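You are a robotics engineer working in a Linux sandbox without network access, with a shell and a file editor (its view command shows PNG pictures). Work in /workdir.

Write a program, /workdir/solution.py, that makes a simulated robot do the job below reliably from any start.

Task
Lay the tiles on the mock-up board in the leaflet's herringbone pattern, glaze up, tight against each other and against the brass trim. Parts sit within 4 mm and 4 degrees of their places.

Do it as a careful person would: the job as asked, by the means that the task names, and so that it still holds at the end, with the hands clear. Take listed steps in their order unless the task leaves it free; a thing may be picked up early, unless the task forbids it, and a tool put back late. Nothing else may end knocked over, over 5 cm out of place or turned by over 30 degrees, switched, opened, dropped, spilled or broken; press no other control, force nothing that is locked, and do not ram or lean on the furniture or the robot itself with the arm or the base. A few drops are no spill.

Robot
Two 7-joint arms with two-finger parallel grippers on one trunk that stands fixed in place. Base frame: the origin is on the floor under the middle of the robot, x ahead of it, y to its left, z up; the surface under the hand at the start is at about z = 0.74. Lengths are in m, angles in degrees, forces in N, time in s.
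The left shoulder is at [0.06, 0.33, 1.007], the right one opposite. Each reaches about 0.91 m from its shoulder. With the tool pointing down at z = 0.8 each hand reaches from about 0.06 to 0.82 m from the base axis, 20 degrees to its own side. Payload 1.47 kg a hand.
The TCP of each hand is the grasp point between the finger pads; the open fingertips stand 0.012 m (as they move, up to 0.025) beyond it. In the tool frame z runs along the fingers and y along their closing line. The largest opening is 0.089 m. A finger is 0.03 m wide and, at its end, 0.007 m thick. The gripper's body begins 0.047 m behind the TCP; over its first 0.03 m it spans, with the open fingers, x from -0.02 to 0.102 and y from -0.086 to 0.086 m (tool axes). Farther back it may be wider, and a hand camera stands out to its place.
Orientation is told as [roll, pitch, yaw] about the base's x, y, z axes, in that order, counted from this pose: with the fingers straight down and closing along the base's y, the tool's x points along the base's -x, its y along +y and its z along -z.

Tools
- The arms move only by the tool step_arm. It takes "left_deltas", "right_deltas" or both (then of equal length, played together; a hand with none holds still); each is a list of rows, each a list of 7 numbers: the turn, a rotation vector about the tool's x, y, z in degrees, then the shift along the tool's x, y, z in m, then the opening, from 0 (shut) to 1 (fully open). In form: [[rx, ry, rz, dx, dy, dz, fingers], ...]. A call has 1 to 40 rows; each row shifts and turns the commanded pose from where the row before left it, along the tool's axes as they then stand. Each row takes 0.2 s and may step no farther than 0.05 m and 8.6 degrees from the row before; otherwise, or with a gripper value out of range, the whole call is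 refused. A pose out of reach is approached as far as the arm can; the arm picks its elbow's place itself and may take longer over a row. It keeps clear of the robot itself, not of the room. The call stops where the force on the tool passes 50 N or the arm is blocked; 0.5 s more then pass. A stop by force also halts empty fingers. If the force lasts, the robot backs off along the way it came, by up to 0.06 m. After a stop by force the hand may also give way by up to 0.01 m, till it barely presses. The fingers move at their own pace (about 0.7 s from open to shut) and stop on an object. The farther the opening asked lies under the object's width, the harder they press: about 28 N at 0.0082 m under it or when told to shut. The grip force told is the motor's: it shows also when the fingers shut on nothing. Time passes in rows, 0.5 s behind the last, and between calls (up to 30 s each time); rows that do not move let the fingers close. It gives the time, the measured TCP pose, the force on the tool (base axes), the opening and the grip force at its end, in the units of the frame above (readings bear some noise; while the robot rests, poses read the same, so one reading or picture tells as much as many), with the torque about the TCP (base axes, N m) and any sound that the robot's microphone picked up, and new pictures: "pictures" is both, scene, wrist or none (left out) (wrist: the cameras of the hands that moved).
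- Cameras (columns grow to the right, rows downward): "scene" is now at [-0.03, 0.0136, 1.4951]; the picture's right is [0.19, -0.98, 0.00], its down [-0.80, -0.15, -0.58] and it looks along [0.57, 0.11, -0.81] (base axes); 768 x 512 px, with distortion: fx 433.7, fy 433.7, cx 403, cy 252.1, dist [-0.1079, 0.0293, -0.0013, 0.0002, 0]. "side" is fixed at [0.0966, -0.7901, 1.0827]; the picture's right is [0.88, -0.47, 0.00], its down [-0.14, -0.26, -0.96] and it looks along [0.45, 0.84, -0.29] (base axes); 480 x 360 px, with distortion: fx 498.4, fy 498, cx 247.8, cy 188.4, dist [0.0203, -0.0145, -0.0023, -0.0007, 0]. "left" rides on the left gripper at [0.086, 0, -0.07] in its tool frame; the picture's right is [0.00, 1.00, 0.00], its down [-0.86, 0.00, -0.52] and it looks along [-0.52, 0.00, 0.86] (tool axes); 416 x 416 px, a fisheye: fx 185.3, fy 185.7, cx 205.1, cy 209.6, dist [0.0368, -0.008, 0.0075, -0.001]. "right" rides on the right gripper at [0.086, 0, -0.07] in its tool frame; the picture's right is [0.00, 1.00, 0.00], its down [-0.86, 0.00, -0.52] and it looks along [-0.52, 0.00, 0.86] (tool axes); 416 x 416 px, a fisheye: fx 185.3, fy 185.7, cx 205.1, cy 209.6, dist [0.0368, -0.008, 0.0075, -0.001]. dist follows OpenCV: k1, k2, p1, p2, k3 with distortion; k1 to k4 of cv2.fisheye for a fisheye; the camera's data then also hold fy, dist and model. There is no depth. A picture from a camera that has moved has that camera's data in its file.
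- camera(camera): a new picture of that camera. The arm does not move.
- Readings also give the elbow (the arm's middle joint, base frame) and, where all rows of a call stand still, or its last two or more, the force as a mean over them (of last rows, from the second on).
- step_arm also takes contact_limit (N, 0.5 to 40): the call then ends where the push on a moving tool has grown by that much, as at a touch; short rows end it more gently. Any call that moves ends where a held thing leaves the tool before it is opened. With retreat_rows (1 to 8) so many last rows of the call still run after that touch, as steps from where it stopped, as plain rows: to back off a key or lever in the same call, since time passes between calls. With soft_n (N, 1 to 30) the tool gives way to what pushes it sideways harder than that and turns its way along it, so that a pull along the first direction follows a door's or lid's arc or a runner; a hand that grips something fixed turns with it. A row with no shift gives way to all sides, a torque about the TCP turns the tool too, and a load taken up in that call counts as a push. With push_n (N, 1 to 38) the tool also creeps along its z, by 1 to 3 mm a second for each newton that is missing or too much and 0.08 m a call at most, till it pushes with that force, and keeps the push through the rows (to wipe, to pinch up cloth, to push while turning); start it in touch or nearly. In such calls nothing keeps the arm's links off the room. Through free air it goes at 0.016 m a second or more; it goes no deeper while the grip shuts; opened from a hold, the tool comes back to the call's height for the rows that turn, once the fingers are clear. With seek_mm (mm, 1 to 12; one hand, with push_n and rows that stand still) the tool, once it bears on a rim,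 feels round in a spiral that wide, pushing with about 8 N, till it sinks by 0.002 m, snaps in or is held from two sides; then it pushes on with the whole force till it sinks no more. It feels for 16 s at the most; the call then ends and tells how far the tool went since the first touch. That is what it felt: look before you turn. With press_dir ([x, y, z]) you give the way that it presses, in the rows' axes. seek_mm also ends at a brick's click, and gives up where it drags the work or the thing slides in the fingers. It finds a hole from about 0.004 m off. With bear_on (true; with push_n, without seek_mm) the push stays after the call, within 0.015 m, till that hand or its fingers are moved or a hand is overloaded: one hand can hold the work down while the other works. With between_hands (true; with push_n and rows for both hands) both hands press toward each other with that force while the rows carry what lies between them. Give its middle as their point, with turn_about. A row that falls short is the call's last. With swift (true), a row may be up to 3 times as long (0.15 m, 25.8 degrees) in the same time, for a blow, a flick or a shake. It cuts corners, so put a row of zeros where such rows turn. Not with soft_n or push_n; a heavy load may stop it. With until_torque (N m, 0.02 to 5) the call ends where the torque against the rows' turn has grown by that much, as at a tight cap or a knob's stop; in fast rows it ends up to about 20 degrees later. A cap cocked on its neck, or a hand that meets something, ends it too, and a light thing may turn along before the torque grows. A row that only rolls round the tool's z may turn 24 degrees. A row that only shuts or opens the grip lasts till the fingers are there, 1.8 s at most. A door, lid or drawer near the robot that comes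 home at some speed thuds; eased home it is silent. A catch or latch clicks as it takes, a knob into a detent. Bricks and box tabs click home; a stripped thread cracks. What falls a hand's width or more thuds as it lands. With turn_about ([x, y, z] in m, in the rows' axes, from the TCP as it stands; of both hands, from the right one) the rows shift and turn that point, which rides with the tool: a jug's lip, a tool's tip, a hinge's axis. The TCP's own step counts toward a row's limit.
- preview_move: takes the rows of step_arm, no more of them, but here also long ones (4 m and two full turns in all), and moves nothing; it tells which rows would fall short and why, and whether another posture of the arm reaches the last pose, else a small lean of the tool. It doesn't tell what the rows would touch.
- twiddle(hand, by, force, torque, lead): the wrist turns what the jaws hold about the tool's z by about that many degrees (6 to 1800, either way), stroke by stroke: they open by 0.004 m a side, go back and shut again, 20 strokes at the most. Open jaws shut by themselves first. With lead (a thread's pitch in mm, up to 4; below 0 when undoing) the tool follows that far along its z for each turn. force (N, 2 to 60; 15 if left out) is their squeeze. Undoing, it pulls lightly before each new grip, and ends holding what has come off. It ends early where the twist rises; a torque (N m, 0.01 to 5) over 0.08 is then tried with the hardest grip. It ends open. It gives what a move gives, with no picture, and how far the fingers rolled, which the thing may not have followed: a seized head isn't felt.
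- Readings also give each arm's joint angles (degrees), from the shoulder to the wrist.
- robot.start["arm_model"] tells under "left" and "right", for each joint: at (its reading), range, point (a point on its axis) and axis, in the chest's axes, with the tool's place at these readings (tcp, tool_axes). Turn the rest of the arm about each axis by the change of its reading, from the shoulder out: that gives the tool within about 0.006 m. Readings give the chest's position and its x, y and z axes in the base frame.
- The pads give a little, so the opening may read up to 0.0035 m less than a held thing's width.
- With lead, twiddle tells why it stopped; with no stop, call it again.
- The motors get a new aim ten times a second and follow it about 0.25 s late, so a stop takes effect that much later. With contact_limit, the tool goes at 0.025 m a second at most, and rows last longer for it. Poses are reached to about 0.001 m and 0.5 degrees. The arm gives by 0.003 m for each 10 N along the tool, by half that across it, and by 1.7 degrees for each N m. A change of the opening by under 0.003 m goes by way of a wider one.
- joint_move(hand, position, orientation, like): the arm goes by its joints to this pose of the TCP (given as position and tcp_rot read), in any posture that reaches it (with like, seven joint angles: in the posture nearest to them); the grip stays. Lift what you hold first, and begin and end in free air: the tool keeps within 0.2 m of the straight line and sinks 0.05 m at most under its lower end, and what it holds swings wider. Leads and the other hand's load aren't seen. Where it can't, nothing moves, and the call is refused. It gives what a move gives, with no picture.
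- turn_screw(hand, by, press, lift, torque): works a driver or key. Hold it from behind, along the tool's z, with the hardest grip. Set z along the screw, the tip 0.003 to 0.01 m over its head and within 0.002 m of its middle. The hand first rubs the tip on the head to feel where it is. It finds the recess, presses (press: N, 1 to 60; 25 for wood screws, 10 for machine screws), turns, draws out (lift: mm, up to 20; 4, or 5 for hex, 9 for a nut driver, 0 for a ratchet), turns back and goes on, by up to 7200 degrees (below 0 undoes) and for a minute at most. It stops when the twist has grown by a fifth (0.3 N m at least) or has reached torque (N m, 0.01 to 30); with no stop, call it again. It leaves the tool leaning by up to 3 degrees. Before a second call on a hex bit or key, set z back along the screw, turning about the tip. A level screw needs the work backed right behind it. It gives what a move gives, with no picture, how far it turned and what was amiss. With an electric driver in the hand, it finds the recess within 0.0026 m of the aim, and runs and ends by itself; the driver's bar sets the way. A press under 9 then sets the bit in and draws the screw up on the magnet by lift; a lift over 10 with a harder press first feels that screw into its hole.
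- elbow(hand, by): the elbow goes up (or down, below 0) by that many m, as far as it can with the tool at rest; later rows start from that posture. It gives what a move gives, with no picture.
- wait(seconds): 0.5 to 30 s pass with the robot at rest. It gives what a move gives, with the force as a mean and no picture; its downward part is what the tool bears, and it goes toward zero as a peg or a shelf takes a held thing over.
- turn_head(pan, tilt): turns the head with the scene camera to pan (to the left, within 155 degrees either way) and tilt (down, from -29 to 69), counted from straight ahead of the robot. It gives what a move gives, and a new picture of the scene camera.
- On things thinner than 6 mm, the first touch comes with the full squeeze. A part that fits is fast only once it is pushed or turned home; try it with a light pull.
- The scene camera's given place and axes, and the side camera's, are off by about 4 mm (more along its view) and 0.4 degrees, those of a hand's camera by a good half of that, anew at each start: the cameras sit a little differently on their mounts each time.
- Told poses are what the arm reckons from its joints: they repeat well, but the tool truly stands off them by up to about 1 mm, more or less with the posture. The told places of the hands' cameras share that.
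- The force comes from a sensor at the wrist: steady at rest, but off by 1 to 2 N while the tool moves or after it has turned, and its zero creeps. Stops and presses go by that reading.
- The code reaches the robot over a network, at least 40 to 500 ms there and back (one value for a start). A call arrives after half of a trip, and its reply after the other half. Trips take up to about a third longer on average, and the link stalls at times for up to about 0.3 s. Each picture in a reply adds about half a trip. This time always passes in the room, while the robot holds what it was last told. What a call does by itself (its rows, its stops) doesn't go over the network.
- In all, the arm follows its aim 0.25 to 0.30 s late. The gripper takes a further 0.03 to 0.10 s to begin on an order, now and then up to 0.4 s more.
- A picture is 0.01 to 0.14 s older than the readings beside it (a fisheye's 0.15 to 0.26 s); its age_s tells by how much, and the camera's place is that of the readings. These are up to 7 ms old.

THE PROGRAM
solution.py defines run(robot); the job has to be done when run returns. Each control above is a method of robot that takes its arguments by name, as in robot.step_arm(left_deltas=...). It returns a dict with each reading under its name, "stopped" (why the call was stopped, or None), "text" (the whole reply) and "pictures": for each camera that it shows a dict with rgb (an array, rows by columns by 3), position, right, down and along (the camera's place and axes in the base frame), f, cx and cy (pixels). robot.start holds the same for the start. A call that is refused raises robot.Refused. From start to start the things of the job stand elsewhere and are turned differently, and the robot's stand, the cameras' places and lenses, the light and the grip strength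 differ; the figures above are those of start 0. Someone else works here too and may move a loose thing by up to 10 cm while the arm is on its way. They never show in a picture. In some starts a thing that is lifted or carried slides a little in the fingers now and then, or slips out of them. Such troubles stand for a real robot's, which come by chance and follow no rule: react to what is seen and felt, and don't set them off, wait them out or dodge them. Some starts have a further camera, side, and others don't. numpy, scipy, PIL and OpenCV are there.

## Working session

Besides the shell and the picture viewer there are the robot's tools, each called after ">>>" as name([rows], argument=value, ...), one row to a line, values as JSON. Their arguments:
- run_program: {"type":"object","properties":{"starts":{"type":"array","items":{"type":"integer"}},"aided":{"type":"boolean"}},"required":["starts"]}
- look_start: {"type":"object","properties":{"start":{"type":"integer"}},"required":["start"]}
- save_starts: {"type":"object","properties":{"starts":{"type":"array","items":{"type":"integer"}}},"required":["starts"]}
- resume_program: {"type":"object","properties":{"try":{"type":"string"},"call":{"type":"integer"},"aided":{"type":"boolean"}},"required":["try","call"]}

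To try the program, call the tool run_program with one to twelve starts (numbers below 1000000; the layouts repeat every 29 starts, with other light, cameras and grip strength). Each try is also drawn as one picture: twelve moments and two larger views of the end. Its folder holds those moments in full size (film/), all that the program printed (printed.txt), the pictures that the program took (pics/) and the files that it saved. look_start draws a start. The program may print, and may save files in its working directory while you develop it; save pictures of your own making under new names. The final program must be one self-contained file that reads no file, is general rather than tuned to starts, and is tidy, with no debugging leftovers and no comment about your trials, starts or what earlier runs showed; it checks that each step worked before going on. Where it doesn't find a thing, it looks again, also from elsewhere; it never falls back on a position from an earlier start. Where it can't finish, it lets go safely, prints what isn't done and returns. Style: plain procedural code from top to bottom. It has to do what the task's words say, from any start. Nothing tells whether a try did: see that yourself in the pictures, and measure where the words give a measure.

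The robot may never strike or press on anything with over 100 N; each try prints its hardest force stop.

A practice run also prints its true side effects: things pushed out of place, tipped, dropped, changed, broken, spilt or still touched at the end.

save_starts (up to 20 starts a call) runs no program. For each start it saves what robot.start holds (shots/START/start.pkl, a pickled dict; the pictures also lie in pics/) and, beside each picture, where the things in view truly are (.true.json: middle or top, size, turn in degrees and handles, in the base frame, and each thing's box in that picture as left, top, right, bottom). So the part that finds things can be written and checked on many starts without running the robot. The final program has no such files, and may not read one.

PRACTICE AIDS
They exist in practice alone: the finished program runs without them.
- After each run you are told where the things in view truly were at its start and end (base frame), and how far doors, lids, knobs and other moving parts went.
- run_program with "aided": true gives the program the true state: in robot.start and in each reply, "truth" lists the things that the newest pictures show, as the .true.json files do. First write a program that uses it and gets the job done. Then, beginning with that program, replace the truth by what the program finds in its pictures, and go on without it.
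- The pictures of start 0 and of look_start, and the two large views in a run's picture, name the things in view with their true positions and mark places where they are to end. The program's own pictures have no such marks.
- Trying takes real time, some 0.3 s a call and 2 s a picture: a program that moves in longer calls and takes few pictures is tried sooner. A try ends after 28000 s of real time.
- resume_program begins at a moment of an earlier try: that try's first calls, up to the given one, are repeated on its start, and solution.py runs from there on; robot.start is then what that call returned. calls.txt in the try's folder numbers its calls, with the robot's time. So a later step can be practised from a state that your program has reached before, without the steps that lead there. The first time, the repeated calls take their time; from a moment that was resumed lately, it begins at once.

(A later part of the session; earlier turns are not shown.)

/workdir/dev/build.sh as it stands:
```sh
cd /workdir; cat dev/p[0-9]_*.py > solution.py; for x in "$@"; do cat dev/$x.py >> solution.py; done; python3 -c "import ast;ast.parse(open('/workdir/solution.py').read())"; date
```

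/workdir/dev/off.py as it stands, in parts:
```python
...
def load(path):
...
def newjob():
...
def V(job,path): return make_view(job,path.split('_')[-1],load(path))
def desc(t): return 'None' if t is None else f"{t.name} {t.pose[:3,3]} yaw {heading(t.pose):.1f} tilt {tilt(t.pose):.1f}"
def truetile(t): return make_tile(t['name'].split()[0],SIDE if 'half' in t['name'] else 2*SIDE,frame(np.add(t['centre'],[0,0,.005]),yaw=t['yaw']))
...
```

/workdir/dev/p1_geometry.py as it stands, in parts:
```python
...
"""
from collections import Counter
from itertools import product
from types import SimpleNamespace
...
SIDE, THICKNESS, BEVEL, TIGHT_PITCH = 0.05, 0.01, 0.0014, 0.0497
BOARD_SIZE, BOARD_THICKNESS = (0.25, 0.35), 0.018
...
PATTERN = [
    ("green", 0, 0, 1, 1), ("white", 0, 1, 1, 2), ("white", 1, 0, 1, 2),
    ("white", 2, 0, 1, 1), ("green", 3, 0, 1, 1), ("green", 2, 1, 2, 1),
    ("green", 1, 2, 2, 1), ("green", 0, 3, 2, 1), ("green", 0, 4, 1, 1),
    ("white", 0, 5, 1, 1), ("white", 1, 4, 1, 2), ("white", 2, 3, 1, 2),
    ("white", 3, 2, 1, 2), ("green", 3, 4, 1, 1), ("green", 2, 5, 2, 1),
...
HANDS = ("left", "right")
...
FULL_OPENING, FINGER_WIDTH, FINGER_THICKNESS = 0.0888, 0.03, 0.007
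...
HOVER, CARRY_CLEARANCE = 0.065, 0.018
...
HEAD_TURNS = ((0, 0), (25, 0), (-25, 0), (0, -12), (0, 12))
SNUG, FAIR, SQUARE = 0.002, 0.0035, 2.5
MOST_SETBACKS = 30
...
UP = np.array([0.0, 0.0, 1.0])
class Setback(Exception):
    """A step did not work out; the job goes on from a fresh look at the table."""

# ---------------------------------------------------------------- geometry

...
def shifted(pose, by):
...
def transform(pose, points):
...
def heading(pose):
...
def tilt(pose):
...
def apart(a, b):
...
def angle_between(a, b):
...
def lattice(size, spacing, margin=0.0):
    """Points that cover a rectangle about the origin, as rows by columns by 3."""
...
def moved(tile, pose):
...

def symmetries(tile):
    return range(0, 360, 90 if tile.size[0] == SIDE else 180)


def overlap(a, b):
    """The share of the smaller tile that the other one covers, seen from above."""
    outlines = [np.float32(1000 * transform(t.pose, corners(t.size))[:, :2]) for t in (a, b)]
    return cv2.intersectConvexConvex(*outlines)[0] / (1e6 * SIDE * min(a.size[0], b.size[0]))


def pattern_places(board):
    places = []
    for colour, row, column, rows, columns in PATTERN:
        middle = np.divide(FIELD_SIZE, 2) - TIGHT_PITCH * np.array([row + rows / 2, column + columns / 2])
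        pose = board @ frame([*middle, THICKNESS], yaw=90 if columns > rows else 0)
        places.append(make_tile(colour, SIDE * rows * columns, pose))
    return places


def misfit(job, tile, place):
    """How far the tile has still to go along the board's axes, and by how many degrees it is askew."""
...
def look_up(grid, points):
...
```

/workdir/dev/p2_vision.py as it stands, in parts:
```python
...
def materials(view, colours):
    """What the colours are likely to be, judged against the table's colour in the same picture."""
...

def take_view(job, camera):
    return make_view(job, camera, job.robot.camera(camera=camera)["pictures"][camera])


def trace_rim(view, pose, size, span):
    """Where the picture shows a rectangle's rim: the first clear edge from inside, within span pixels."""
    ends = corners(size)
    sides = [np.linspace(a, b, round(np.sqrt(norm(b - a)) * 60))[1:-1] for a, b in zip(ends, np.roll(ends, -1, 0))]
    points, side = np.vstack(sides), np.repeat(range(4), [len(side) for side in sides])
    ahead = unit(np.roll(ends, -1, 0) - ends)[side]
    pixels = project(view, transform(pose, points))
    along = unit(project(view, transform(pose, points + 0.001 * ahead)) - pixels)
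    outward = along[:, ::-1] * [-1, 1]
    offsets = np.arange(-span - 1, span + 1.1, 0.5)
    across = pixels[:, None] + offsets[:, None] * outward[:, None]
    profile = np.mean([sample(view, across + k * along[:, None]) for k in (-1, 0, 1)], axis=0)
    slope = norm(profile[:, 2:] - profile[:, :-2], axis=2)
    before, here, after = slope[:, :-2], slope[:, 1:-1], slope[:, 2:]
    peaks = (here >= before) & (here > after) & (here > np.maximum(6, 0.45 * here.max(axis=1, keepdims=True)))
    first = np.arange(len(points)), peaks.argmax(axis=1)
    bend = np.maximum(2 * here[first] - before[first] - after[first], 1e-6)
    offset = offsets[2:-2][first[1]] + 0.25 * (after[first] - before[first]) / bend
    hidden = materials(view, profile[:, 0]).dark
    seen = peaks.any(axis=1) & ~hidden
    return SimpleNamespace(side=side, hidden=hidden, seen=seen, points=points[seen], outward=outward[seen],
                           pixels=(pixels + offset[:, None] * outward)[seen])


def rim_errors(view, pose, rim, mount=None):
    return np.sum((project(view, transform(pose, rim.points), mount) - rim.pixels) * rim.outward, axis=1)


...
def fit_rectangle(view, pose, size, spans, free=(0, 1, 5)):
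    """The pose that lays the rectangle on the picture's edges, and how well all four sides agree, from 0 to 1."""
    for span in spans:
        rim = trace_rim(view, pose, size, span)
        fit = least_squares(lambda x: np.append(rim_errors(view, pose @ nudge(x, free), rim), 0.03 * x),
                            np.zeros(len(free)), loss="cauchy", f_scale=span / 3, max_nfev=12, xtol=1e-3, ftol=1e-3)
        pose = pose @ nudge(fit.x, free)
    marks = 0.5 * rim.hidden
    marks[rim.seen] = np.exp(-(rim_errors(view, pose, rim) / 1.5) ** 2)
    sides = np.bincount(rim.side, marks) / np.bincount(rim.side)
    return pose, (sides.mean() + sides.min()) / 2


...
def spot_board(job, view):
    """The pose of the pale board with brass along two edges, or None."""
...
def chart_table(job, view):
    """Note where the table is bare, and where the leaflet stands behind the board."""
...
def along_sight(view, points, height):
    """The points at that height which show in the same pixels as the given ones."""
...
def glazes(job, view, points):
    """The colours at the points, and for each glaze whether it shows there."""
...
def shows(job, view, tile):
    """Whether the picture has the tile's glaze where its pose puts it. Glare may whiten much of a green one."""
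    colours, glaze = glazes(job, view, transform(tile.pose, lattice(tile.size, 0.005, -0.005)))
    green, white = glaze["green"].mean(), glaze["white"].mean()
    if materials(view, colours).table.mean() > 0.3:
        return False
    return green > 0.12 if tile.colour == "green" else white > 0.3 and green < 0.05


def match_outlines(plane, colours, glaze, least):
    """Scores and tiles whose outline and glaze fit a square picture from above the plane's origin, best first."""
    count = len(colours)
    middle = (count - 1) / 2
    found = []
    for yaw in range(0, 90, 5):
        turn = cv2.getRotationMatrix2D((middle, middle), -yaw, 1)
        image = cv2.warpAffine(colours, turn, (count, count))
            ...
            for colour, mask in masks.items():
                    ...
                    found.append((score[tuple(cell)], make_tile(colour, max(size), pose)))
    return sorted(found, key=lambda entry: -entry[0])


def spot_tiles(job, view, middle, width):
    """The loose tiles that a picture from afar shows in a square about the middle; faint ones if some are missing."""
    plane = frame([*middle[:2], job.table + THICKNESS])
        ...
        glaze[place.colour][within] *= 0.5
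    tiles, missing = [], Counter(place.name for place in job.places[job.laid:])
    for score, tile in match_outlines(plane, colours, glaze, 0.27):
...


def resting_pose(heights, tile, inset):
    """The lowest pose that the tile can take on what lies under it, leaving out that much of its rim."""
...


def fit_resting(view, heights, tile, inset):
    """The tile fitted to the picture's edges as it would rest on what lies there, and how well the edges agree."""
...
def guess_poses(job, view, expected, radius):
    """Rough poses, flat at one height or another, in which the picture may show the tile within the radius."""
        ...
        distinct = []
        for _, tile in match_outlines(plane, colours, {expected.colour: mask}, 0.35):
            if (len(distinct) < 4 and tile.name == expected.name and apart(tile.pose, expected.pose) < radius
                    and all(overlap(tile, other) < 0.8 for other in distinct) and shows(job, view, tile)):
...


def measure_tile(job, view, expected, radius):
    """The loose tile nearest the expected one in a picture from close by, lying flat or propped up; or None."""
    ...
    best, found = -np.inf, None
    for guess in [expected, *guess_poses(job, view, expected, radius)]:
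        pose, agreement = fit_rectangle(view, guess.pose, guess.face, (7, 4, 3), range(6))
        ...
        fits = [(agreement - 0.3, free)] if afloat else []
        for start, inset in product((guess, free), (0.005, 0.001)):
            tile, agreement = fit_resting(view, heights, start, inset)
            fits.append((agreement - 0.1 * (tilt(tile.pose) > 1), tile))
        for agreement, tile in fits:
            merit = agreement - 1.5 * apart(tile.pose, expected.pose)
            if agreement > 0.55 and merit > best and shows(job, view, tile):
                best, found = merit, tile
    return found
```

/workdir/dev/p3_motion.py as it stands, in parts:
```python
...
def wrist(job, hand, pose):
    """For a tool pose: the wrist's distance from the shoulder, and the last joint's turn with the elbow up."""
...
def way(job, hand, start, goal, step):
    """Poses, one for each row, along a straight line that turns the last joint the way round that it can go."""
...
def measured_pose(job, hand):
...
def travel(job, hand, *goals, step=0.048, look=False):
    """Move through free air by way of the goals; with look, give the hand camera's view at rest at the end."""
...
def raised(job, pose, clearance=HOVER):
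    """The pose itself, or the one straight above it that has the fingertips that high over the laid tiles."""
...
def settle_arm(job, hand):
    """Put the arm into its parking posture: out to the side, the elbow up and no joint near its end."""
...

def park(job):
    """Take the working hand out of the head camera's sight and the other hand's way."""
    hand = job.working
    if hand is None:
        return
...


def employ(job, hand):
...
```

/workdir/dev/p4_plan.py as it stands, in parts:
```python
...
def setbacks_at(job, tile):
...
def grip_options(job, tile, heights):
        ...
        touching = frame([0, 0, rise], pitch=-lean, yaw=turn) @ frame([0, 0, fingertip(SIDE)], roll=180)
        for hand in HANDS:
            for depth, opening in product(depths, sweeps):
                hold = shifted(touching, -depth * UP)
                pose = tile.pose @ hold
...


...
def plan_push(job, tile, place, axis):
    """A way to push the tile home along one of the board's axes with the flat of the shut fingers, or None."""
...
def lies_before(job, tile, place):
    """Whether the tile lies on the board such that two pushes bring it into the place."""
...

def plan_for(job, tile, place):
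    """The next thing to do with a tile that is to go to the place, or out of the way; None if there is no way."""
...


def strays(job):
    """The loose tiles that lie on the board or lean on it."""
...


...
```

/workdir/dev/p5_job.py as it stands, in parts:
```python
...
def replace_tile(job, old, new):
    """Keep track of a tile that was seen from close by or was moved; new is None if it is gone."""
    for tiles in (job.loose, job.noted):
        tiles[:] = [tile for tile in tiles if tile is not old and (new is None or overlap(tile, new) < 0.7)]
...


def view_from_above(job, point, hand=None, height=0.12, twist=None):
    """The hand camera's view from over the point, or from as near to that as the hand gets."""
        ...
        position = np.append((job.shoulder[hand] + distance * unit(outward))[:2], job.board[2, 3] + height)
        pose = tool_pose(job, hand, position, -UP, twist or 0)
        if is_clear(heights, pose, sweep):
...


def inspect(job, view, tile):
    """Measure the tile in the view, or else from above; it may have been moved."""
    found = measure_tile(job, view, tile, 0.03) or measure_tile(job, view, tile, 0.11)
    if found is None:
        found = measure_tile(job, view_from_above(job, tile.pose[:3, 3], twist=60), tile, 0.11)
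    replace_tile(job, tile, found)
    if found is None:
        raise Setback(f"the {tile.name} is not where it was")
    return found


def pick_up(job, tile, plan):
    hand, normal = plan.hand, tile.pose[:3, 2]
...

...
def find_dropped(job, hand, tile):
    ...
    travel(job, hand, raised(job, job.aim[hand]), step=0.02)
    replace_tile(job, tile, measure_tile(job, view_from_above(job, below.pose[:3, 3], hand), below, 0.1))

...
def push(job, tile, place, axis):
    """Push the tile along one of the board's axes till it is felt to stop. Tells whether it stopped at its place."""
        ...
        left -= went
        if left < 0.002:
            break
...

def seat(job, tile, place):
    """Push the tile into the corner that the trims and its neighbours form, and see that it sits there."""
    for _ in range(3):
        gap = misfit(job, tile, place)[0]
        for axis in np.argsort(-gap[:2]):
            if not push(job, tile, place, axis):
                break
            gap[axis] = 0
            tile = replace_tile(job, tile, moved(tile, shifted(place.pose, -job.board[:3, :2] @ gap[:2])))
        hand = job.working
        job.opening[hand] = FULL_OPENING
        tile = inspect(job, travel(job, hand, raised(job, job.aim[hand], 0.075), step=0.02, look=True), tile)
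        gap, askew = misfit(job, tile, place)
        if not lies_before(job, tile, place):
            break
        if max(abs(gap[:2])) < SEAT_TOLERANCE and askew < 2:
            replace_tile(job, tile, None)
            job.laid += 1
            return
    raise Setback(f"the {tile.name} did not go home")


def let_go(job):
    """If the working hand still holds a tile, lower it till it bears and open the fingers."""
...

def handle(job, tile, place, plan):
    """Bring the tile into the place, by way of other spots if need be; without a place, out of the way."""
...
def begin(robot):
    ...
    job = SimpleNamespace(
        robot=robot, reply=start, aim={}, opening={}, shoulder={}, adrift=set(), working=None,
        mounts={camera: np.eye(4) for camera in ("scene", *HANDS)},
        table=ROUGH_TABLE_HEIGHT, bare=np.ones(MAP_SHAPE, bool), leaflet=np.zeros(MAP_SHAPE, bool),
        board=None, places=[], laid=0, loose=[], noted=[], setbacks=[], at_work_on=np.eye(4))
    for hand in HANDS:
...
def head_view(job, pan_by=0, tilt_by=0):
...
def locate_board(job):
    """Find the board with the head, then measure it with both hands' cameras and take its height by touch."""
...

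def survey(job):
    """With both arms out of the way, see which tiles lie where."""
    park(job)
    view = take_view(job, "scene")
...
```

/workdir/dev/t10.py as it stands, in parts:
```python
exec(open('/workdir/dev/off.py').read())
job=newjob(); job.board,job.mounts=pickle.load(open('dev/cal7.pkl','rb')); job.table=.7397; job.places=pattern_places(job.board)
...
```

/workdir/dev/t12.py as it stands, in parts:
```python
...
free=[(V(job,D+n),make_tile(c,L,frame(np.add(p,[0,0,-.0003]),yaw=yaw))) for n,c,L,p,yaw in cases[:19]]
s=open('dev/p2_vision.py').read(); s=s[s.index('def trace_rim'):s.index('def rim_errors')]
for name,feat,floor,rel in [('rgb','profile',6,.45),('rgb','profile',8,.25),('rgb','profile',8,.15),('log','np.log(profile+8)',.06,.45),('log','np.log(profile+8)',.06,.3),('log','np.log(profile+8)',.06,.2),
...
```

```bash
cd /workdir; cat > dev/ed.py <<'E'
def sub(f,a,b):
    s=open(f).read(); assert s.count(a)==1,(f,a,s.count(a)); open(f,'w').write(s.replace(a,b))
def cut(f,a,z,b):
    s=open(f).read(); i=s.index(a); j=s.index(z,i) if z else len(s); open(f,'w').write(s[:i]+b+s[j:])
p1,p2,p3,p4,p5=['/workdir/dev/'+n for n in('p1_geometry.py','p2_vision.py','p3_motion.py','p4_plan.py','p5_job.py')]
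E
python3 - <<'E'
exec(open('dev/ed.py').read())
sub(p2,'np.maximum(6, 0.45 *','np.maximum(7, 0.2 *')
sub(p2,'''    """Where the picture shows a rectangle's rim: the first clear edge from inside, within span pixels."""''',
'''    """Where the picture shows a rectangle's rim: the first clear edge from inside, within span pixels.

    The agreement, from 0 to 1, tells how well all four sides lie on edges as it is.
    """''')
cut(p2,'    hidden = materials(view','def rim_errors','''    hidden = materials(view, profile[:, 0]).dark
    seen = peaks.any(axis=1) & ~hidden
    marks = np.where(hidden, 0.5, np.max(peaks * np.exp(-(offsets[2:-2] / 1.5) ** 2), axis=1))
    by_side = np.bincount(side, marks) / np.bincount(side)
    return SimpleNamespace(points=points[seen], outward=outward[seen], agreement=(by_side.mean() + by_side.min()) / 2,
                           pixels=(pixels + offset[:, None] * outward)[seen])


''')
cut(p2,'    marks = 0.5 * rim.hidden','# ------','''    return pose, trace_rim(view, pose, size, 3).agreement


''')
sub(p2,'and how well all four sides agree, from 0 to 1.','and how well they then agree.')
sub(p2,'''        for start, inset in product((guess, free), (0.005, 0.001)):
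            tile, agreement = fit_resting(view, heights, start, inset)
            fits.append((agreement - 0.1 * (tilt(tile.pose) > 1), tile))
''','''        for start, inset in product((guess, free), (0.005, 0.001)):
            tile, agreement = fit_resting(view, heights, start, inset)
            fits.append((agreement - 0.15 * (inset < 0.005 or tilt(tile.pose) > 1), tile))
''')
E
python3 dev/t10.py | cut -c1-150
```

```text
023_left green half tile  agree 0.79 g 1.00 w 0.00 | [-0.6  1.5 -0.3] t0 0.0s | [-1.2  1.5 -0.3] t0 0.3s | [-0.6  1.5 -0.3] t0 0.9s
032_left green half tile  agree 0.91 g 1.00 w 0.00 | [ 0.6  1.1 -0.3] t0 0.0s | [ 0.6  1.1 -0.3] t0 0.5s | [ 0.6  1.1 -0.3] t0 0.6s
041_left green half tile  agree 0.96 g 1.00 w 0.00 | [ 0.1  0.3 -0.3] t0 0.0s | [ 0.1  0.3 -0.3] t0 0.4s | [ 0.1  0.3 -0.3] t0 0.5s
053_left green half tile  agree 0.92 g 0.51 w 0.16 | [-1.   0.3 -0.3] t0 0.0s | [-1.   0.3 -0.3] t0 0.5s | [-1.   0.3 -0.3] t0 0.6s
057_left white tile       agree 0.91 g 0.00 w 1.00 | [-0.9  1.6 -0.3] t0 0.0s | [-0.9  1.6 -0.3] t0 0.3s | [-138.6   -8.4   -0.3] t0 0.7s
066_left white tile       agree 0.93 g 0.00 w 0.73 | [-0.8 -0.4 -0.3] t0 0.0s | [-0.8 -0.4 -0.3] t0 0.8s | [-0.8 -0.4 -0.3] t0 1.1s
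072_left white tile       agree 0.96 g 0.00 w 1.00 | [-0.9 -0.5 -0.3] t0 0.0s | [-0.9 -0.5 -0.3] t0 1.1s | [-0.9 -0.5 -0.3] t0 1.4s
084_left white tile       agree 0.96 g 0.00 w 1.00 | [-1.  -0.4 -0.3] t0 0.0s | [-1.  -0.4 -0.3] t0 1.3s | [-1.  -0.4 -0.3] t0 1.8s
089_left white tile       agree 0.93 g 0.00 w 1.00 | [-0.6  1.2 -0.3] t0 0.0s | [-0.6  1.2 -0.3] t0 0.4s | [-0.6  1.2 -0.3] t0 0.6s
097_left white tile       agree 0.78 g 0.00 w 1.00 | [ 0.2  0.7 -0.3] t0 0.0s | [ 0.2  0.6 -0.3] t0 1.5s | [ 0.2  0.6 -0.3] t0 1.7s
115_left white tile       agree 0.94 g 0.00 w 1.00 | [-1.1 -0.5 -0.3] t0 0.0s | [-1.1 -0.5 -0.3] t0 1.6s | [-1.2 -0.5 -0.3] t0 1.7s
133_left white half tile  agree 0.91 g 0.00 w 1.00 | [-0.4  1.5 -0.3] t0 0.0s | [-0.4  1.5 -0.3] t0 0.4s | [-0.5  1.5 -0.3] t0 0.5s
140_left white half tile  agree 0.88 g 0.00 w 1.00 | [-0.7  0.7 -0.3] t0 0.0s | [-0.7  0.7 -0.3] t0 0.3s | [-0.7  0.7 -0.3] t0 0.5s
148_left white half tile  agree 0.90 g 0.00 w 1.00 | [ 0.3  0.9 -0.3] t0 0.0s | [ 0.3  0.9 -0.3] t0 0.5s | [ 0.3  0.9 -0.3] t0 0.8s
153_left white half tile  agree 0.94 g 0.00 w 1.00 | [-0.   0.8 -0.3] t0 0.0s | [-0.   0.8 -0.3] t0 1.0s | [-0.   0.8 -0.3] t0 1.2s
159_left white half tile  agree 0.95 g 0.00 w 1.00 | [-0.3  0.6 -0.3] t0 0.0s | [-0.3  0.5 -0.3] t0 0.4s | [-0.3  0.5 -0.3] t0 1.1s
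162_left green half tile  agree 0.73 g 1.00 w 0.00 | [-0.   0.9 -0.3] t0 0.0s | [-0.   0.9 -0.3] t0 0.3s | [-0.   0.9 -0.3] t0 0.4s
170_left green half tile  agree 0.88 g 0.85 w 0.06 | [-0.5  0.4 -0.3] t0 0.0s | [-0.5  0.4 -0.3] t0 0.5s | [-0.5  0.4 -0.3] t0 0.9s
175_left green half tile  agree 0.63 g 1.00 w 0.00 | [ 0.8  0.3 -0.3] t0 0.3s | [ 0.8  0.3 -0.3] t0 0.3s | [ 0.8  0.3 -0.3] t0 1.1s
185_left green half tile  agree 0.74 g 1.00 w 0.00 | [ 1.2  0.3 -0.3] t0 0.0s | [ 1.2  0.3 -0.3] t0 0.6s | [ 1.2  0.3 -0.3] t0 1.4s
191_left green half tile  agree 0.70 g 0.30 w 0.44 | [-1.7 -0.  -0.3] t0 0.0s | [-1.7 -0.  -0.3] t0 0.9s | [-1.7 -0.  -0.3] t0 1.6s
194_left green half tile  agree 0.73 g 1.00 w 0.00 | [ 1.5 -0.  -0.3] t0 0.0s | [ 1.6 -0.  -0.3] t0 0.6s | [ 1.6 -0.  -0.3] t0 1.4s
199_left green half tile  agree 0.73 g 0.04 w 0.63 | None 0.7s | None 0.4s | None 1.5s
200_left green half tile  agree 0.94 g 1.00 w 0.00 | [-0.3 -0.4 -0.3] t0 0.0s | [-0.3 -0.4 -0.3] t0 0.6s | [-0.3 -0.4 -0.3] t0 1.3s
215_left green half tile  agree 0.87 g 0.80 w 0.10 | [-1.1  0.8 -0.3] t0 0.0s | [-1.2  0.8 -0.3] t0 0.8s | [-1.2  0.8 -0.3] t0 1.6s
039_left green half tile  agree 0.79 g 0.49 w 0.20 | [-0.7  0.6 -0.3] t0 0.0s | [-0.7  0.6 -0.3] t0 0.5s | [-0.7  0.6 -0.3] t0 0.6s
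204_left green half tile  agree 0.82 g 0.31 w 0.35 | [-1.   1.  -0.3] t0 0.0s | [-1.   1.  -0.3] t0 0.8s | [-1.   1.  -0.3] t0 1.2s
205_left green half tile  agree 0.59 g 1.00 w 0.00 | [-0.5 -0.4 -0.3] t0 0.5s | [-0.5 -0.4 -0.3] t0 0.7s | [-0.5 -0.4 -0.3] t0 1.4s
221_left green half tile  agree 0.87 g 0.83 w 0.07 | [-1.5  0.1 -0.3] t0 0.0s | [-1.5  0.  -0.3] t0 0.8s | [-1.5  0.  -0.3] t0 1.6s
227_left green half tile  agree 0.86 g 0.81 w 0.09 | [-1.4  0.5 -0.3] t0 0.0s | [-1.4  0.4 -0.3] t0 0.9s | [-1.4  0.4 -0.3] t0 1.5s
243_left green half tile  agree 0.82 g 0.15 w 0.53 | None 1.0s | None 0.7s | None 2.0s
244_left green half tile  agree 0.66 g 1.00 w 0.00 | [-0.2 -0.8 -0.3] t0 0.6s | [-0.3 -0.8 -0.3] t0 0.7s | [-0.3 -0.8 -0.3] t0 1.6s
250_left green half tile  agree 0.70 g 0.98 w 0.00 | [-1.2  1.3 -0.3] t0 0.0s | [-1.2  1.3 -0.3] t0 0.8s | [-1.2  1.3 -0.3] t0 1.0s
287_left green half tile  agree 0.59 g 0.46 w 0.35 | [-1.1  0.2 -0.3] t0 0.8s | [-1.1  0.2 -0.3] t0 1.0s | [-1.1  0.2 -0.3] t0 1.3s
288_left green half tile  agree 0.82 g 1.00 w 0.00 | [-1.   0.3 -0.3] t0 0.0s | [-1.   0.3 -0.3] t0 0.6s | [-1.   0.3 -0.3] t0 1.1s
292_left green half tile  agree 0.79 g 1.00 w 0.00 | [-1.   1.8 -0.3] t0 0.0s | [-1.   1.8 -0.3] t0 0.4s | [-1.   1.8 -0.3] t0 0.7s
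272_left green half tile  agree 0.90 g 0.43 w 0.43 | [-0.5  0.1 -0.3] t0 0.0s | [-0.4  0.1 -0.3] t0 0.6s | [-0.4  0.1 -0.3] t0 1.2s
```

```bash
cd /workdir; python3 - <<'E'
exec(open('dev/ed.py').read())
sub(p1,'from collections import Counter\n','')
sub(p2,'(offsets[2:-2] / 1.5)','(offsets[2:-2] / 1.8)')
cut(p2,'def take_view','def trace_rim','')
sub(p1,'''    outlines = [np.float32''','''    if apart(a.pose, b.pose) > 3 * SIDE:
        return 0.0
    outlines = [np.float32''')
sub(p1,'''def symmetries(tile):''','''def face_points(tile):
    return transform(tile.pose, lattice(tile.size, 0.005, -0.005))


def symmetries(tile):''')
sub(p2,'glazes(job, view, transform(tile.pose, lattice(tile.size, 0.005, -0.005)))','glazes(job, view, face_points(tile))')
sub(p2,'''def match_outlines''','''def is_gone(job, view, tile):
    """Whether the picture has bare table or board where the tile was."""
    colours, glaze = glazes(job, view, face_points(tile))
    seen = materials(view, colours)
    return np.mean(seen.table | (seen.pale & ~glaze["white"])) > 0.4


def match_outlines''')
sub(p2,'''    """The loose tiles that a picture from afar shows in a square about the middle; faint ones if some are missing."""''',
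'''    """Scores and loose tiles that a picture from afar may show in a square about the middle, likeliest first."""''')
cut(p2,'    tiles, missing = ','def resting_pose','''    matches = match_outlines(plane, colours, glaze, 0.27)
    for _, tile in matches:
        higher = along_sight(view, tile.pose[:3, 3], laid_height)
        if look_up(heights, higher) > job.table + 0.005:
            tile.pose[:3, 3] = higher
    return sorted(matches, key=lambda match: -match[0] - 0.15 * (match[1].size[0] > SIDE))


def take_stock(job, view, middle, width):
    """Bring the list of loose tiles up to date with a picture from afar. Faint ones count while their kind is short."""
    known, fresh = [tile for tile in job.loose if not is_gone(job, view, tile)], []
    for score, tile in spot_tiles(job, view, middle, width):
        same = [other for other in known if other.colour == tile.colour and overlap(tile, other) > 0.3]
        if any(overlap(tile, other) > 0.3 for other in fresh) or not all(on_table(job, other) for other in same):
            continue
        have, need = (sum(other.name == tile.name for other in tiles) for tiles in (known + fresh, job.places[job.laid:]))
        if score > 0.45 or (have < need and not same):
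            known = [other for other in known if not any(other is old for old in same)]
            fresh.append(moved(tile, fit_rectangle(view, tile.pose, tile.face, (2,))[0]))
    job.loose = known + fresh


''')
sub(p1,'''def pattern_places''','''def on_table(job, tile):
    return tile.pose[2, 3] < job.table + THICKNESS + 0.003


def pattern_places''')
sub(p2,'agreement > 0.55 and merit','agreement > 0.58 and merit')

sub(p4,'''def plan_for(job''','''def sits_in(job, tile, place, tolerance):
    gap, askew = misfit(job, tile, place)
    return lies_before(job, tile, place) and max(gap[:2]) < tolerance and askew < SQUARE


def plan_for(job''')
cut(p4,'def strays',None,'''def workable(job):
    """The loose tiles, but for those that have come to nothing time and again."""
    return [tile for tile in job.loose if setbacks_at(job, tile) < 4]


def strays(job):
    """The loose tiles that lie on the board or lean on it."""
    return [tile for tile in workable(job) if not on_table(job, tile)
            and np.all(abs(transform(inv(job.board), tile.pose[:3, 3])[:2]) < np.divide(BOARD_SIZE, 2) + SIDE)]


def choose(job, place):
    """Which tile to handle next and where it is bound: one that is in the way, else one for the place; or None."""
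    wanted = [tile for tile in workable(job) if place is not None and tile.name == place.name]
    astray = strays(job)
    for tile in wanted:
        alone = len(astray) == 1 and astray[0] is tile
        if sits_in(job, tile, place, FAIR) or (alone and (lies_before(job, tile, place) or plan_for(job, tile, place))):
            return tile, place
    crowding = [tile for tile in workable(job) if any(0 < apart(tile.pose, other.pose) < 0.16 for other in wanted + astray)]
    for tiles, goal in ((astray, None), (wanted, place), (crowding, None)):
        plans = [(plan_for(job, tile, goal), tile) for tile in tiles]
        costs = [(plan.cost + 8 * setbacks_at(job, tile), tile) for plan, tile in plans if plan is not None]
        if costs:
            return min(costs, key=lambda entry: entry[0])[1], goal
    return None


''')

cut(p5,'    for tiles in (job.loose, job.noted):','def view_from_above','''    job.loose = [tile for tile in job.loose if tile is not old]
    if new is not None:
        job.loose.append(new)
        job.at_work_on = new
    return new


''')
sub(p5,'height=0.12, twist=None','height=0.12, twist=0')
sub(p5,'twist or 0','twist')
cut(p5,'def inspect','def pick_up','''def inspect(job, view, tile):
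    """Measure the tile in the view, or else from two other sides; it may have been moved."""
    found = measure_tile(job, view, tile)
    for twist in (60, -60):
        found = found or measure_tile(job, view_from_above(job, tile.pose[:3, 3], twist=twist), tile)
    replace_tile(job, tile, found)
    if found is None:
        raise Setback(f"the {tile.name} is not where it was")
    return found


''')
sub(p5,'below.pose[:3, 3], hand), below, 0.1))','below.pose[:3, 3], hand), below))')
sub(p2,'def measure_tile(job, view, expected, radius):','def measure_tile(job, view, expected):')
sub(p2,'*guess_poses(job, view, expected, radius)]','*guess_poses(job, view, expected, 0.11)]')
sub(p2,'len(distinct) < 4','len(distinct) < 5')
sub(p2,'''        for _, tile in match_outlines(plane, colours, {expected.colour: mask}, 0.35):
''','''        matches = match_outlines(plane, colours, {expected.colour: mask}, 0.35)
        for _, tile in sorted(matches, key=lambda match: 3 * apart(match[1].pose, expected.pose) - match[0]):
''')
sub(p2,'return sorted(found, key=lambda entry: -entry[0])','return found')
sub(p2,"from above the plane's origin, best first.","from above the plane's origin.")
sub(p5,'        if left < 0.002:','        if left < 0.0005:')
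cut(p5,'def seat','def let_go','''def seat(job, tile, place):
    """Push the tile into the corner that the trims and its neighbours form, till it is seen to sit there."""
    for tolerance in (SNUG, SNUG, FAIR, FAIR):
        if sits_in(job, tile, place, tolerance):
            replace_tile(job, tile, None)
            job.laid += 1
            return
        if not lies_before(job, tile, place):
            break
        gap = misfit(job, tile, place)[0]
        for axis in np.argsort(-gap[:2]):
            if not push(job, tile, place, axis):
                break
            gap[axis] = 0
            tile = replace_tile(job, tile, moved(tile, shifted(place.pose, -job.board[:3, :2] @ gap[:2])))
        hand = job.working
        job.opening[hand] = FULL_OPENING
        tile = inspect(job, travel(job, hand, raised(job, job.aim[hand], 0.075), step=0.02, look=True), tile)
    raise Setback(f"the {tile.name} did not go home")


''')
cut(p5,'def handle','# ------','''def handle(job, tile, place):
    """Bring the tile into the place, by way of other spots if need be; without a place, out of the way."""
    job.at_work_on = tile
    for step in range(12):
        if lies_before(job, tile, place) and setbacks_at(job, tile) < 2:
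            if step > 0:
                seat(job, tile, place)
                return
            tile = inspect(job, view_from_above(job, tile.pose[:3, 3]), tile)
            continue
        plan = plan_for(job, tile, place)
        if plan is None:
            raise Setback(f"no hand gets at the {tile.name}")
        hand, hover = plan.hand, raised(job, shifted(plan.pose, HOVER * UP), 0.045)
        if step > 0 and apart(job.aim[hand], hover) < 0.02 and angle_between(job.aim[hand], hover) < 25:
            tile = plan.action(job, tile, plan)
            if place is None:
                return
        else:
            employ(job, hand)
            job.opening[hand] = plan.opening
            tile = inspect(job, travel(job, hand, hover, look=True), tile)
    raise Setback(f"the {tile.name} is getting no nearer to its place")


''')
sub(p5,', adrift=set(), working=None,',', working=None,')
sub(p5,'board=None, places=[], laid=0, loose=[], noted=[], setbacks=[], at_work_on=np.eye(4))','board=None, located=False, places=[], laid=0, in_doubt=False, loose=[], setbacks=[], at_work_on=None)')
sub(p5,'''    for hand in HANDS:
        settle_arm(job, hand)
''','''    park(job)
    for hand in HANDS:
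        settle_arm(job, hand)
''')
cut(p5,'\n\ndef survey',None,'''    job.located = True


def survey(job):
    """With both arms out of the way, see which tiles lie where."""
    park(job)
    view = head_view(job)
    chart_table(job, view)
    take_stock(job, view, job.board[:3, 3], 1.4)
    job.in_doubt |= bool(strays(job)) or not all(shows(job, view, place) for place in job.places[:job.laid])


def search(job, place):
    """Look from elsewhere for a tile to go on with: with the head turned, then with the hands' cameras."""
    for turn in HEAD_TURNS[1:]:
        take_stock(job, head_view(job, *turn), job.board[:3, 3], 1.6)
        choice = choose(job, place)
        if choice is not None:
            return choice
    for aside, ahead in product((0.35, 0, -0.35), (-0.25, 0.05)):
        point = transform(job.board, [ahead, aside, 0])
        take_stock(job, view_from_above(job, point, height=0.22), point, 0.6)
        choice = choose(job, place)
        if choice is not None:
            return choice
    raise Setback("no tile to go on with is in sight and within reach")


def laid_tile(job, views, place):
    """The tile that lies in or about the place, as the clearest of the views shows it, or None."""
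    best, found = 0.5, None
    for view in views:
        pose, agreement = fit_rectangle(view, place.pose, place.face, (6, 4, 3))
        if agreement > best and shows(job, view, moved(place, pose)):
            best, found = agreement, moved(place, pose)
    return found


def review(job):
    """Check the laid tiles from above and push back what has crept out. Tells whether all sat in their places."""
    overviews = [view_from_above(job, job.board[:3, 3], height=0.17, twist=twist) for twist in (-50, 50)]
    sound = True
    for index, place in enumerate(job.places[:job.laid]):
        tile = laid_tile(job, overviews, place)
        if tile is None or not sits_in(job, tile, place, SNUG):
            tile = laid_tile(job, [view_from_above(job, place.pose[:3, 3], twist=twist) for twist in (60, -30)], place)
        if tile is None:
            job.laid = index
            raise Setback(f"a laid {place.name} has left its place")
        sound &= sits_in(job, tile, place, FAIR)
        for axis in (0, 1):
            if not sits_in(job, tile, place, SNUG) and plan_push(job, tile, place, axis) is not None:
                push(job, tile, place, axis)
    job.in_doubt = False
    return sound


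def advance(job):
    """Do the next thing that the job needs. Tells whether the job is done."""
    job.at_work_on = None
    let_go(job)
    if not job.located:
        locate_board(job)
    survey(job)
    place = job.places[job.laid] if job.laid < len(PATTERN) else None
    if place is None and not strays(job):
        if not review(job):
            raise Setback("the pattern is not tight")
        return True
    if job.in_doubt and job.laid > 0 and not strays(job):
        review(job)
    handle(job, *(choose(job, place) or search(job, place)))
    return False


def run(robot):
    job = begin(robot)
    done = False
    while not done and len(job.setbacks) < MOST_SETBACKS:
        try:
            done = advance(job)
        except (Setback, robot.Refused) as setback:
            print(f"Setback: {setback}")
            job.setbacks.append(job.at_work_on)
    try:
        let_go(job)
        park(job)
    except (Setback, robot.Refused) as setback:
        print(f"The hands may not be clear: {setback}")
    if done:
        print(f"All {len(PATTERN)} tiles are laid and checked.")
    else:
        print(f"Not done: {len(PATTERN) - job.laid} of {len(PATTERN)} tiles are not laid, and the rest may not be tight.")
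''')
E
cat > dev/logger.py <<'E'


# ======== development logging ========
import time as _time, pickle as _pk
_N=[0]
def _d(t): return 'None' if t is None else f"{t.name} {np.round(t.pose[:3,3],4).tolist()} yaw {heading(t.pose):.1f} tilt {tilt(t.pose):.1f}"
def _truth(job,t):
    T=job.reply.get('truth')
    if not T or t is None: return ''
    b=min(T,key=lambda b:norm(np.array(b['centre'])-t.pose[:3,3]+[0,0,.005]))
    return f" | true {b['name'][:7]} d={np.round((t.pose[:3,3]-.005*t.pose[:3,2]-b['centre'])*1e3,1).tolist()} yaw {b['yaw']} tilt {b['tilt']}"
def _wrap(name,post,pre=None):
    f=globals()[name]
    def g(*a,**k):
        if pre: pre(*a,**k)
        t=_time.process_time(); r=f(*a,**k); s=post(r,*a,**k)
        if s is not None: print(f"[{a[0].reply['time_s'] if hasattr(a[0],'reply') else ''}] {name}: {s}"+(f" cpu {_time.process_time()-t:.1f}" if _time.process_time()-t>2 else ''))
        return r
    g.__name__=name
    globals()[name]=g
def _dump(kind):
    def f(job,views,*a):
        _N[0]+=1
        J={k:v for k,v in vars(job).items() if k not in('robot','reply','bare','leaflet')}
        J['bare']=np.packbits(job.bare); J['leaflet']=np.packbits(job.leaflet)
        vs=[dict(camera=v.camera,lens={**v.lens,'rgb':cv2.imencode('.png',v.lens['rgb'])[1]}) for v in (views if isinstance(views,list) else [views])]
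        _pk.dump(dict(kind=kind,job=J,views=vs,args=a,truth=job.reply.get('truth'),t=job.reply['time_s']),open(f'case{_N[0]:03d}.pkl','wb'))
    return f
def _play(r,job,hand,poses,**o):
    R=job.reply; e=(measured_pose(job,hand)[:3,3]-poses[-1][:3,3])*1e3
    x=[f'{k}: {v}' for k,v in R.items() if k not in job.robot.start and not any(w in k for w in('allow','mean','stopped in'))]
    st=(R['stopped'] or ''); st='touch' if 'as much as was asked' in st else st
    return f"   {hand[0]} n={len(poses)} {R[hand+'_position']} e={np.round(e,1).tolist()} F={R[hand+'_contact_force']} w={R[hand+'_gripper_width']} f={R[hand+'_finger_force']} q={np.round(R[hand+'_joint angles']).astype(int).tolist()} {np.round(wrist(job,hand,poses[-1]),3).tolist()} {'PIC' if o.get('pictures') else ''} {st} {' NOTE '+str(x) if x else ''}"
_wrap('play',_play)
_wrap('measure_tile',lambda r,job,view,e:f"#{_N[0]} "+_d(r)+_truth(job,r)+(f" a={trace_rim(view,r.pose,r.face,3).agreement:.2f} off {apart(r.pose,e.pose)*1e3:.0f}" if r else '')+(f" gap {np.round(misfit(job,r,job.places[job.laid])[0]*1e3,1).tolist()}" if r is not None and job.laid<15 and apart(r.pose,job.places[job.laid].pose)<.08 else ''),_dump('measure'))
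_wrap('laid_tile',lambda r,job,vs,p:'None' if r is None else f"{p.name} gap {np.round(misfit(job,r,p)[0][:2]*1e3,1).tolist()} {misfit(job,r,p)[1]:.1f} a={max(trace_rim(v,r.pose,r.face,3).agreement for v in vs):.2f}")
_wrap('feel',lambda r,job,hand,d,dist,*a,**k:f"  dir {np.round(d,1).tolist()} left {(dist-r[0])*1e3:.1f} {r[1]}")
_wrap('calibrate',lambda r,job,s,f:f"{len(s)} {np.round(job.board[:3,3],4)} {heading(job.board):.2f} "+str({c:np.round(m[:3,3]*1e3,1).tolist() for c,m in job.mounts.items()}))
_wrap('take_stock',lambda r,job,*a:f"laid {job.laid} loose {len(job.loose)} strays {[_d(t) for t in strays(job)]}"+(' COUNT '+str([_d(t) for t in job.loose]) if sorted(t.name for t in job.loose)!=sorted(t.name for t in job.places[job.laid:]) else ''))
_wrap('choose',lambda r,job,p:'None' if r is None else f"{_d(r[0])} {'ASIDE' if r[1] is None else ''}")
for _n in('carry','drag'): _wrap(_n,lambda *a:None,lambda job,t,p:print(f"[{job.reply['time_s']}] {p.action.__name__}: {p.hand} lean {tilt(p.pose):.0f} open {p.opening} spot {np.round(p.spot[:3,3],3)} cost {p.cost:.1f}"))
_wrap('plan_push',lambda r,*a:'None' if r is None else f"  {r.hand} lean {tilt(r.pose):.0f} dist {r.distance:.3f}")
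_wrap('fit_rectangle',lambda r,view,pose,size,spans,free=(0,1,5):f"in hand {np.round((inv(pose)@r[0])[:3,3]*1e3,1)} {angle_between(pose,r[0]):.1f} deg, agree {r[1]:.2f}" if tuple(free)==(0,2,4) else None)
_run=run
def run(robot):
    try: _run(robot)
    finally: print(('.'*99+'\n')*1)
E
cat > dev/t14.py <<'E'
exec(open('/workdir/dev/off.py').read())
bad=0
for s in range(40):
    job=newjob(); job.setbacks=[]; v=V(job,f'shots/{s}/pics/000_scene'); job.board=spot_board(job,v)
    if job.board is None: print(s,'no board'); continue
    a=trace_rim(v,job.board,BOARD_SIZE,3).agreement
    job.places=pattern_places(job.board); chart_table(job,v); take_stock(job,v,job.board[:3,3],1.4)
    TT=[truetile(t) for t in json.load(open(f'shots/{s}/pics/000_scene.true.json'))['things']]
    wrong=[desc(t) for t in job.loose if not any(t.name==u.name and apart(t.pose,u.pose)<.015 for u in TT)]
    print(s,f'{a:.2f}',len(TT),len(job.loose),wrong)
E
python3 dev/t14.py | cut -c1-220
```

```text
0 0.81 15 14 ['white half tile [0.6628 0.3813 0.75  ] yaw 89.7 tilt 0.0']
1 0.90 15 14 []
2 0.70 15 15 ['white tile [ 0.8535 -0.1911  0.75  ] yaw 35.9 tilt 0.0', 'white tile [0.9001 0.5034 0.75  ] yaw 173.5 tilt 0.0', 'green half tile [0.8146 0.4124 0.75  ] yaw 22.3 tilt 0.0', 'white tile [ 0.1656 -0.4764  0.
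3 0.72 15 14 ['white half tile [0.7226 0.4427 0.75  ] yaw 73.8 tilt 0.0']
4 0.79 15 15 []
5 0.52 15 15 ['white tile [ 0.8542 -0.1821  0.75  ] yaw 93.8 tilt 0.0', 'white tile [ 0.6344 -0.2747  0.75  ] yaw 101.4 tilt 0.0', 'white half tile [ 0.4702 -0.3012  0.75  ] yaw 4.1 tilt 0.0', 'white half tile [ 0.5953 -
6 0.91 15 15 ['white tile [0.7341 0.6817 0.75  ] yaw 89.6 tilt 0.0', 'green half tile [0.4873 0.7634 0.75  ] yaw 36.4 tilt 0.0', 'green half tile [0.8363 0.6376 0.75  ] yaw 68.9 tilt 0.0']
7 0.95 15 15 []
8 0.62 15 14 []
9 0.65 15 15 ['white tile [0.7612 0.5225 0.75  ] yaw 70.3 tilt 0.0', 'white tile [0.6786 0.3723 0.75  ] yaw 85.0 tilt 0.0', 'white tile [0.501 0.366 0.75 ] yaw 105.8 tilt 0.0', 'white tile [ 0.7726 -0.0924  0.75  ] yaw 4
10 0.53 15 15 ['green tile [0.7572 0.4552 0.75  ] yaw 86.4 tilt 0.0', 'white half tile [0.7326 0.3573 0.75  ] yaw 4.7 tilt 0.0', 'white half tile [0.7332 0.322  0.75  ] yaw 1.3 tilt 0.0']
11 0.86 15 16 ['white half tile [ 0.833  -0.0718  0.75  ] yaw -4.1 tilt 0.0']
12 0.60 15 14 []
13 0.85 15 16 ['white half tile [0.7784 0.2111 0.75  ] yaw 11.4 tilt 0.0']
14 0.83 15 16 ['white half tile [ 0.8581 -0.1891  0.75  ] yaw -11.3 tilt 0.0']
15 0.66 15 13 ['white half tile [0.7519 0.3649 0.75  ] yaw 1.5 tilt 0.0']
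16 0.68 15 15 ['white tile [ 0.795  -0.3652  0.75  ] yaw 90.8 tilt 0.0', 'white tile [0.8797 0.436  0.75  ] yaw 156.2 tilt 0.0', 'green tile [0.752  0.4429 0.75  ] yaw 110.8 tilt 0.0', 'green half tile [0.6295 0.4602 0.7
17 0.82 15 14 []
18 0.87 15 16 ['white half tile [ 0.6869 -0.3489  0.75  ] yaw 8.4 tilt 0.0', 'white half tile [ 0.7282 -0.3431  0.75  ] yaw 5.6 tilt 0.0']
19 0.80 15 15 ['white half tile [ 0.9207 -0.1984  0.75  ] yaw -10.0 tilt 0.0']
20 0.80 15 14 []
21 0.87 15 15 ['white half tile [ 0.9259 -0.0964  0.75  ] yaw -5.3 tilt 0.0']
22 0.83 15 15 []
23 0.81 15 13 ['white half tile [0.656  0.4152 0.75  ] yaw 12.2 tilt 0.0']
24 0.79 15 17 ['white half tile [ 0.6908 -0.2836  0.75  ] yaw 76.3 tilt 0.0', 'white half tile [ 0.8786 -0.1528  0.75  ] yaw 4.2 tilt 0.0', 'white tile [ 0.1769 -0.5339  0.75  ] yaw 81.2 tilt 0.0']
25 0.86 15 16 ['white half tile [ 0.8522 -0.1768  0.75  ] yaw -5.1 tilt 0.0']
26 0.83 15 17 ['white tile [0.8414 0.4924 0.75  ] yaw 74.5 tilt 0.0', 'white tile [0.6628 0.3054 0.75  ] yaw 95.8 tilt 0.0', 'white tile [ 0.8616 -0.1597  0.75  ] yaw 92.4 tilt 0.0', 'green tile [0.6912 0.4542 0.75  ] ya
27 0.64 15 14 ['white tile [ 0.1602 -0.5504  0.75  ] yaw 76.2 tilt 0.0']
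28 0.62 15 15 ['white half tile [ 0.828  -0.0194  0.75  ] yaw 85.2 tilt 0.0']
29 0.75 15 14 []
30 0.52 15 16 ['white tile [ 0.7919 -0.3178  0.75  ] yaw 112.0 tilt 0.0', 'white half tile [ 0.5709 -0.4551  0.75  ] yaw 40.3 tilt 0.0', 'white half tile [ 0.8369 -0.1578  0.75  ] yaw 81.9 tilt 0.0', 'green half tile [ 0
31 0.74 15 13 ['white half tile [0.8735 0.482  0.75  ] yaw 82.0 tilt 0.0']
32 0.52 15 14 []
33 0.95 15 15 ['white tile [0.905  0.5195 0.75  ] yaw 98.8 tilt 0.0', 'green tile [0.6784 0.5918 0.75  ] yaw 91.9 tilt 0.0', 'green half tile [0.8324 0.3659 0.75  ] yaw 25.3 tilt 0.0']
34 no board
35 0.95 15 14 ['white half tile [0.6371 0.5223 0.75  ] yaw 0.8 tilt 0.0']
36 0.90 15 14 []
37 0.85 15 14 []
38 0.63 15 14 []
39 0.56 15 14 []
```

```bash
cd /workdir; bash dev/build.sh logger; python3 -m pyflakes solution.py 2>&1 | head
```

```text
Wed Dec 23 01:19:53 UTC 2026
python3.13: No module named pyflakes
```

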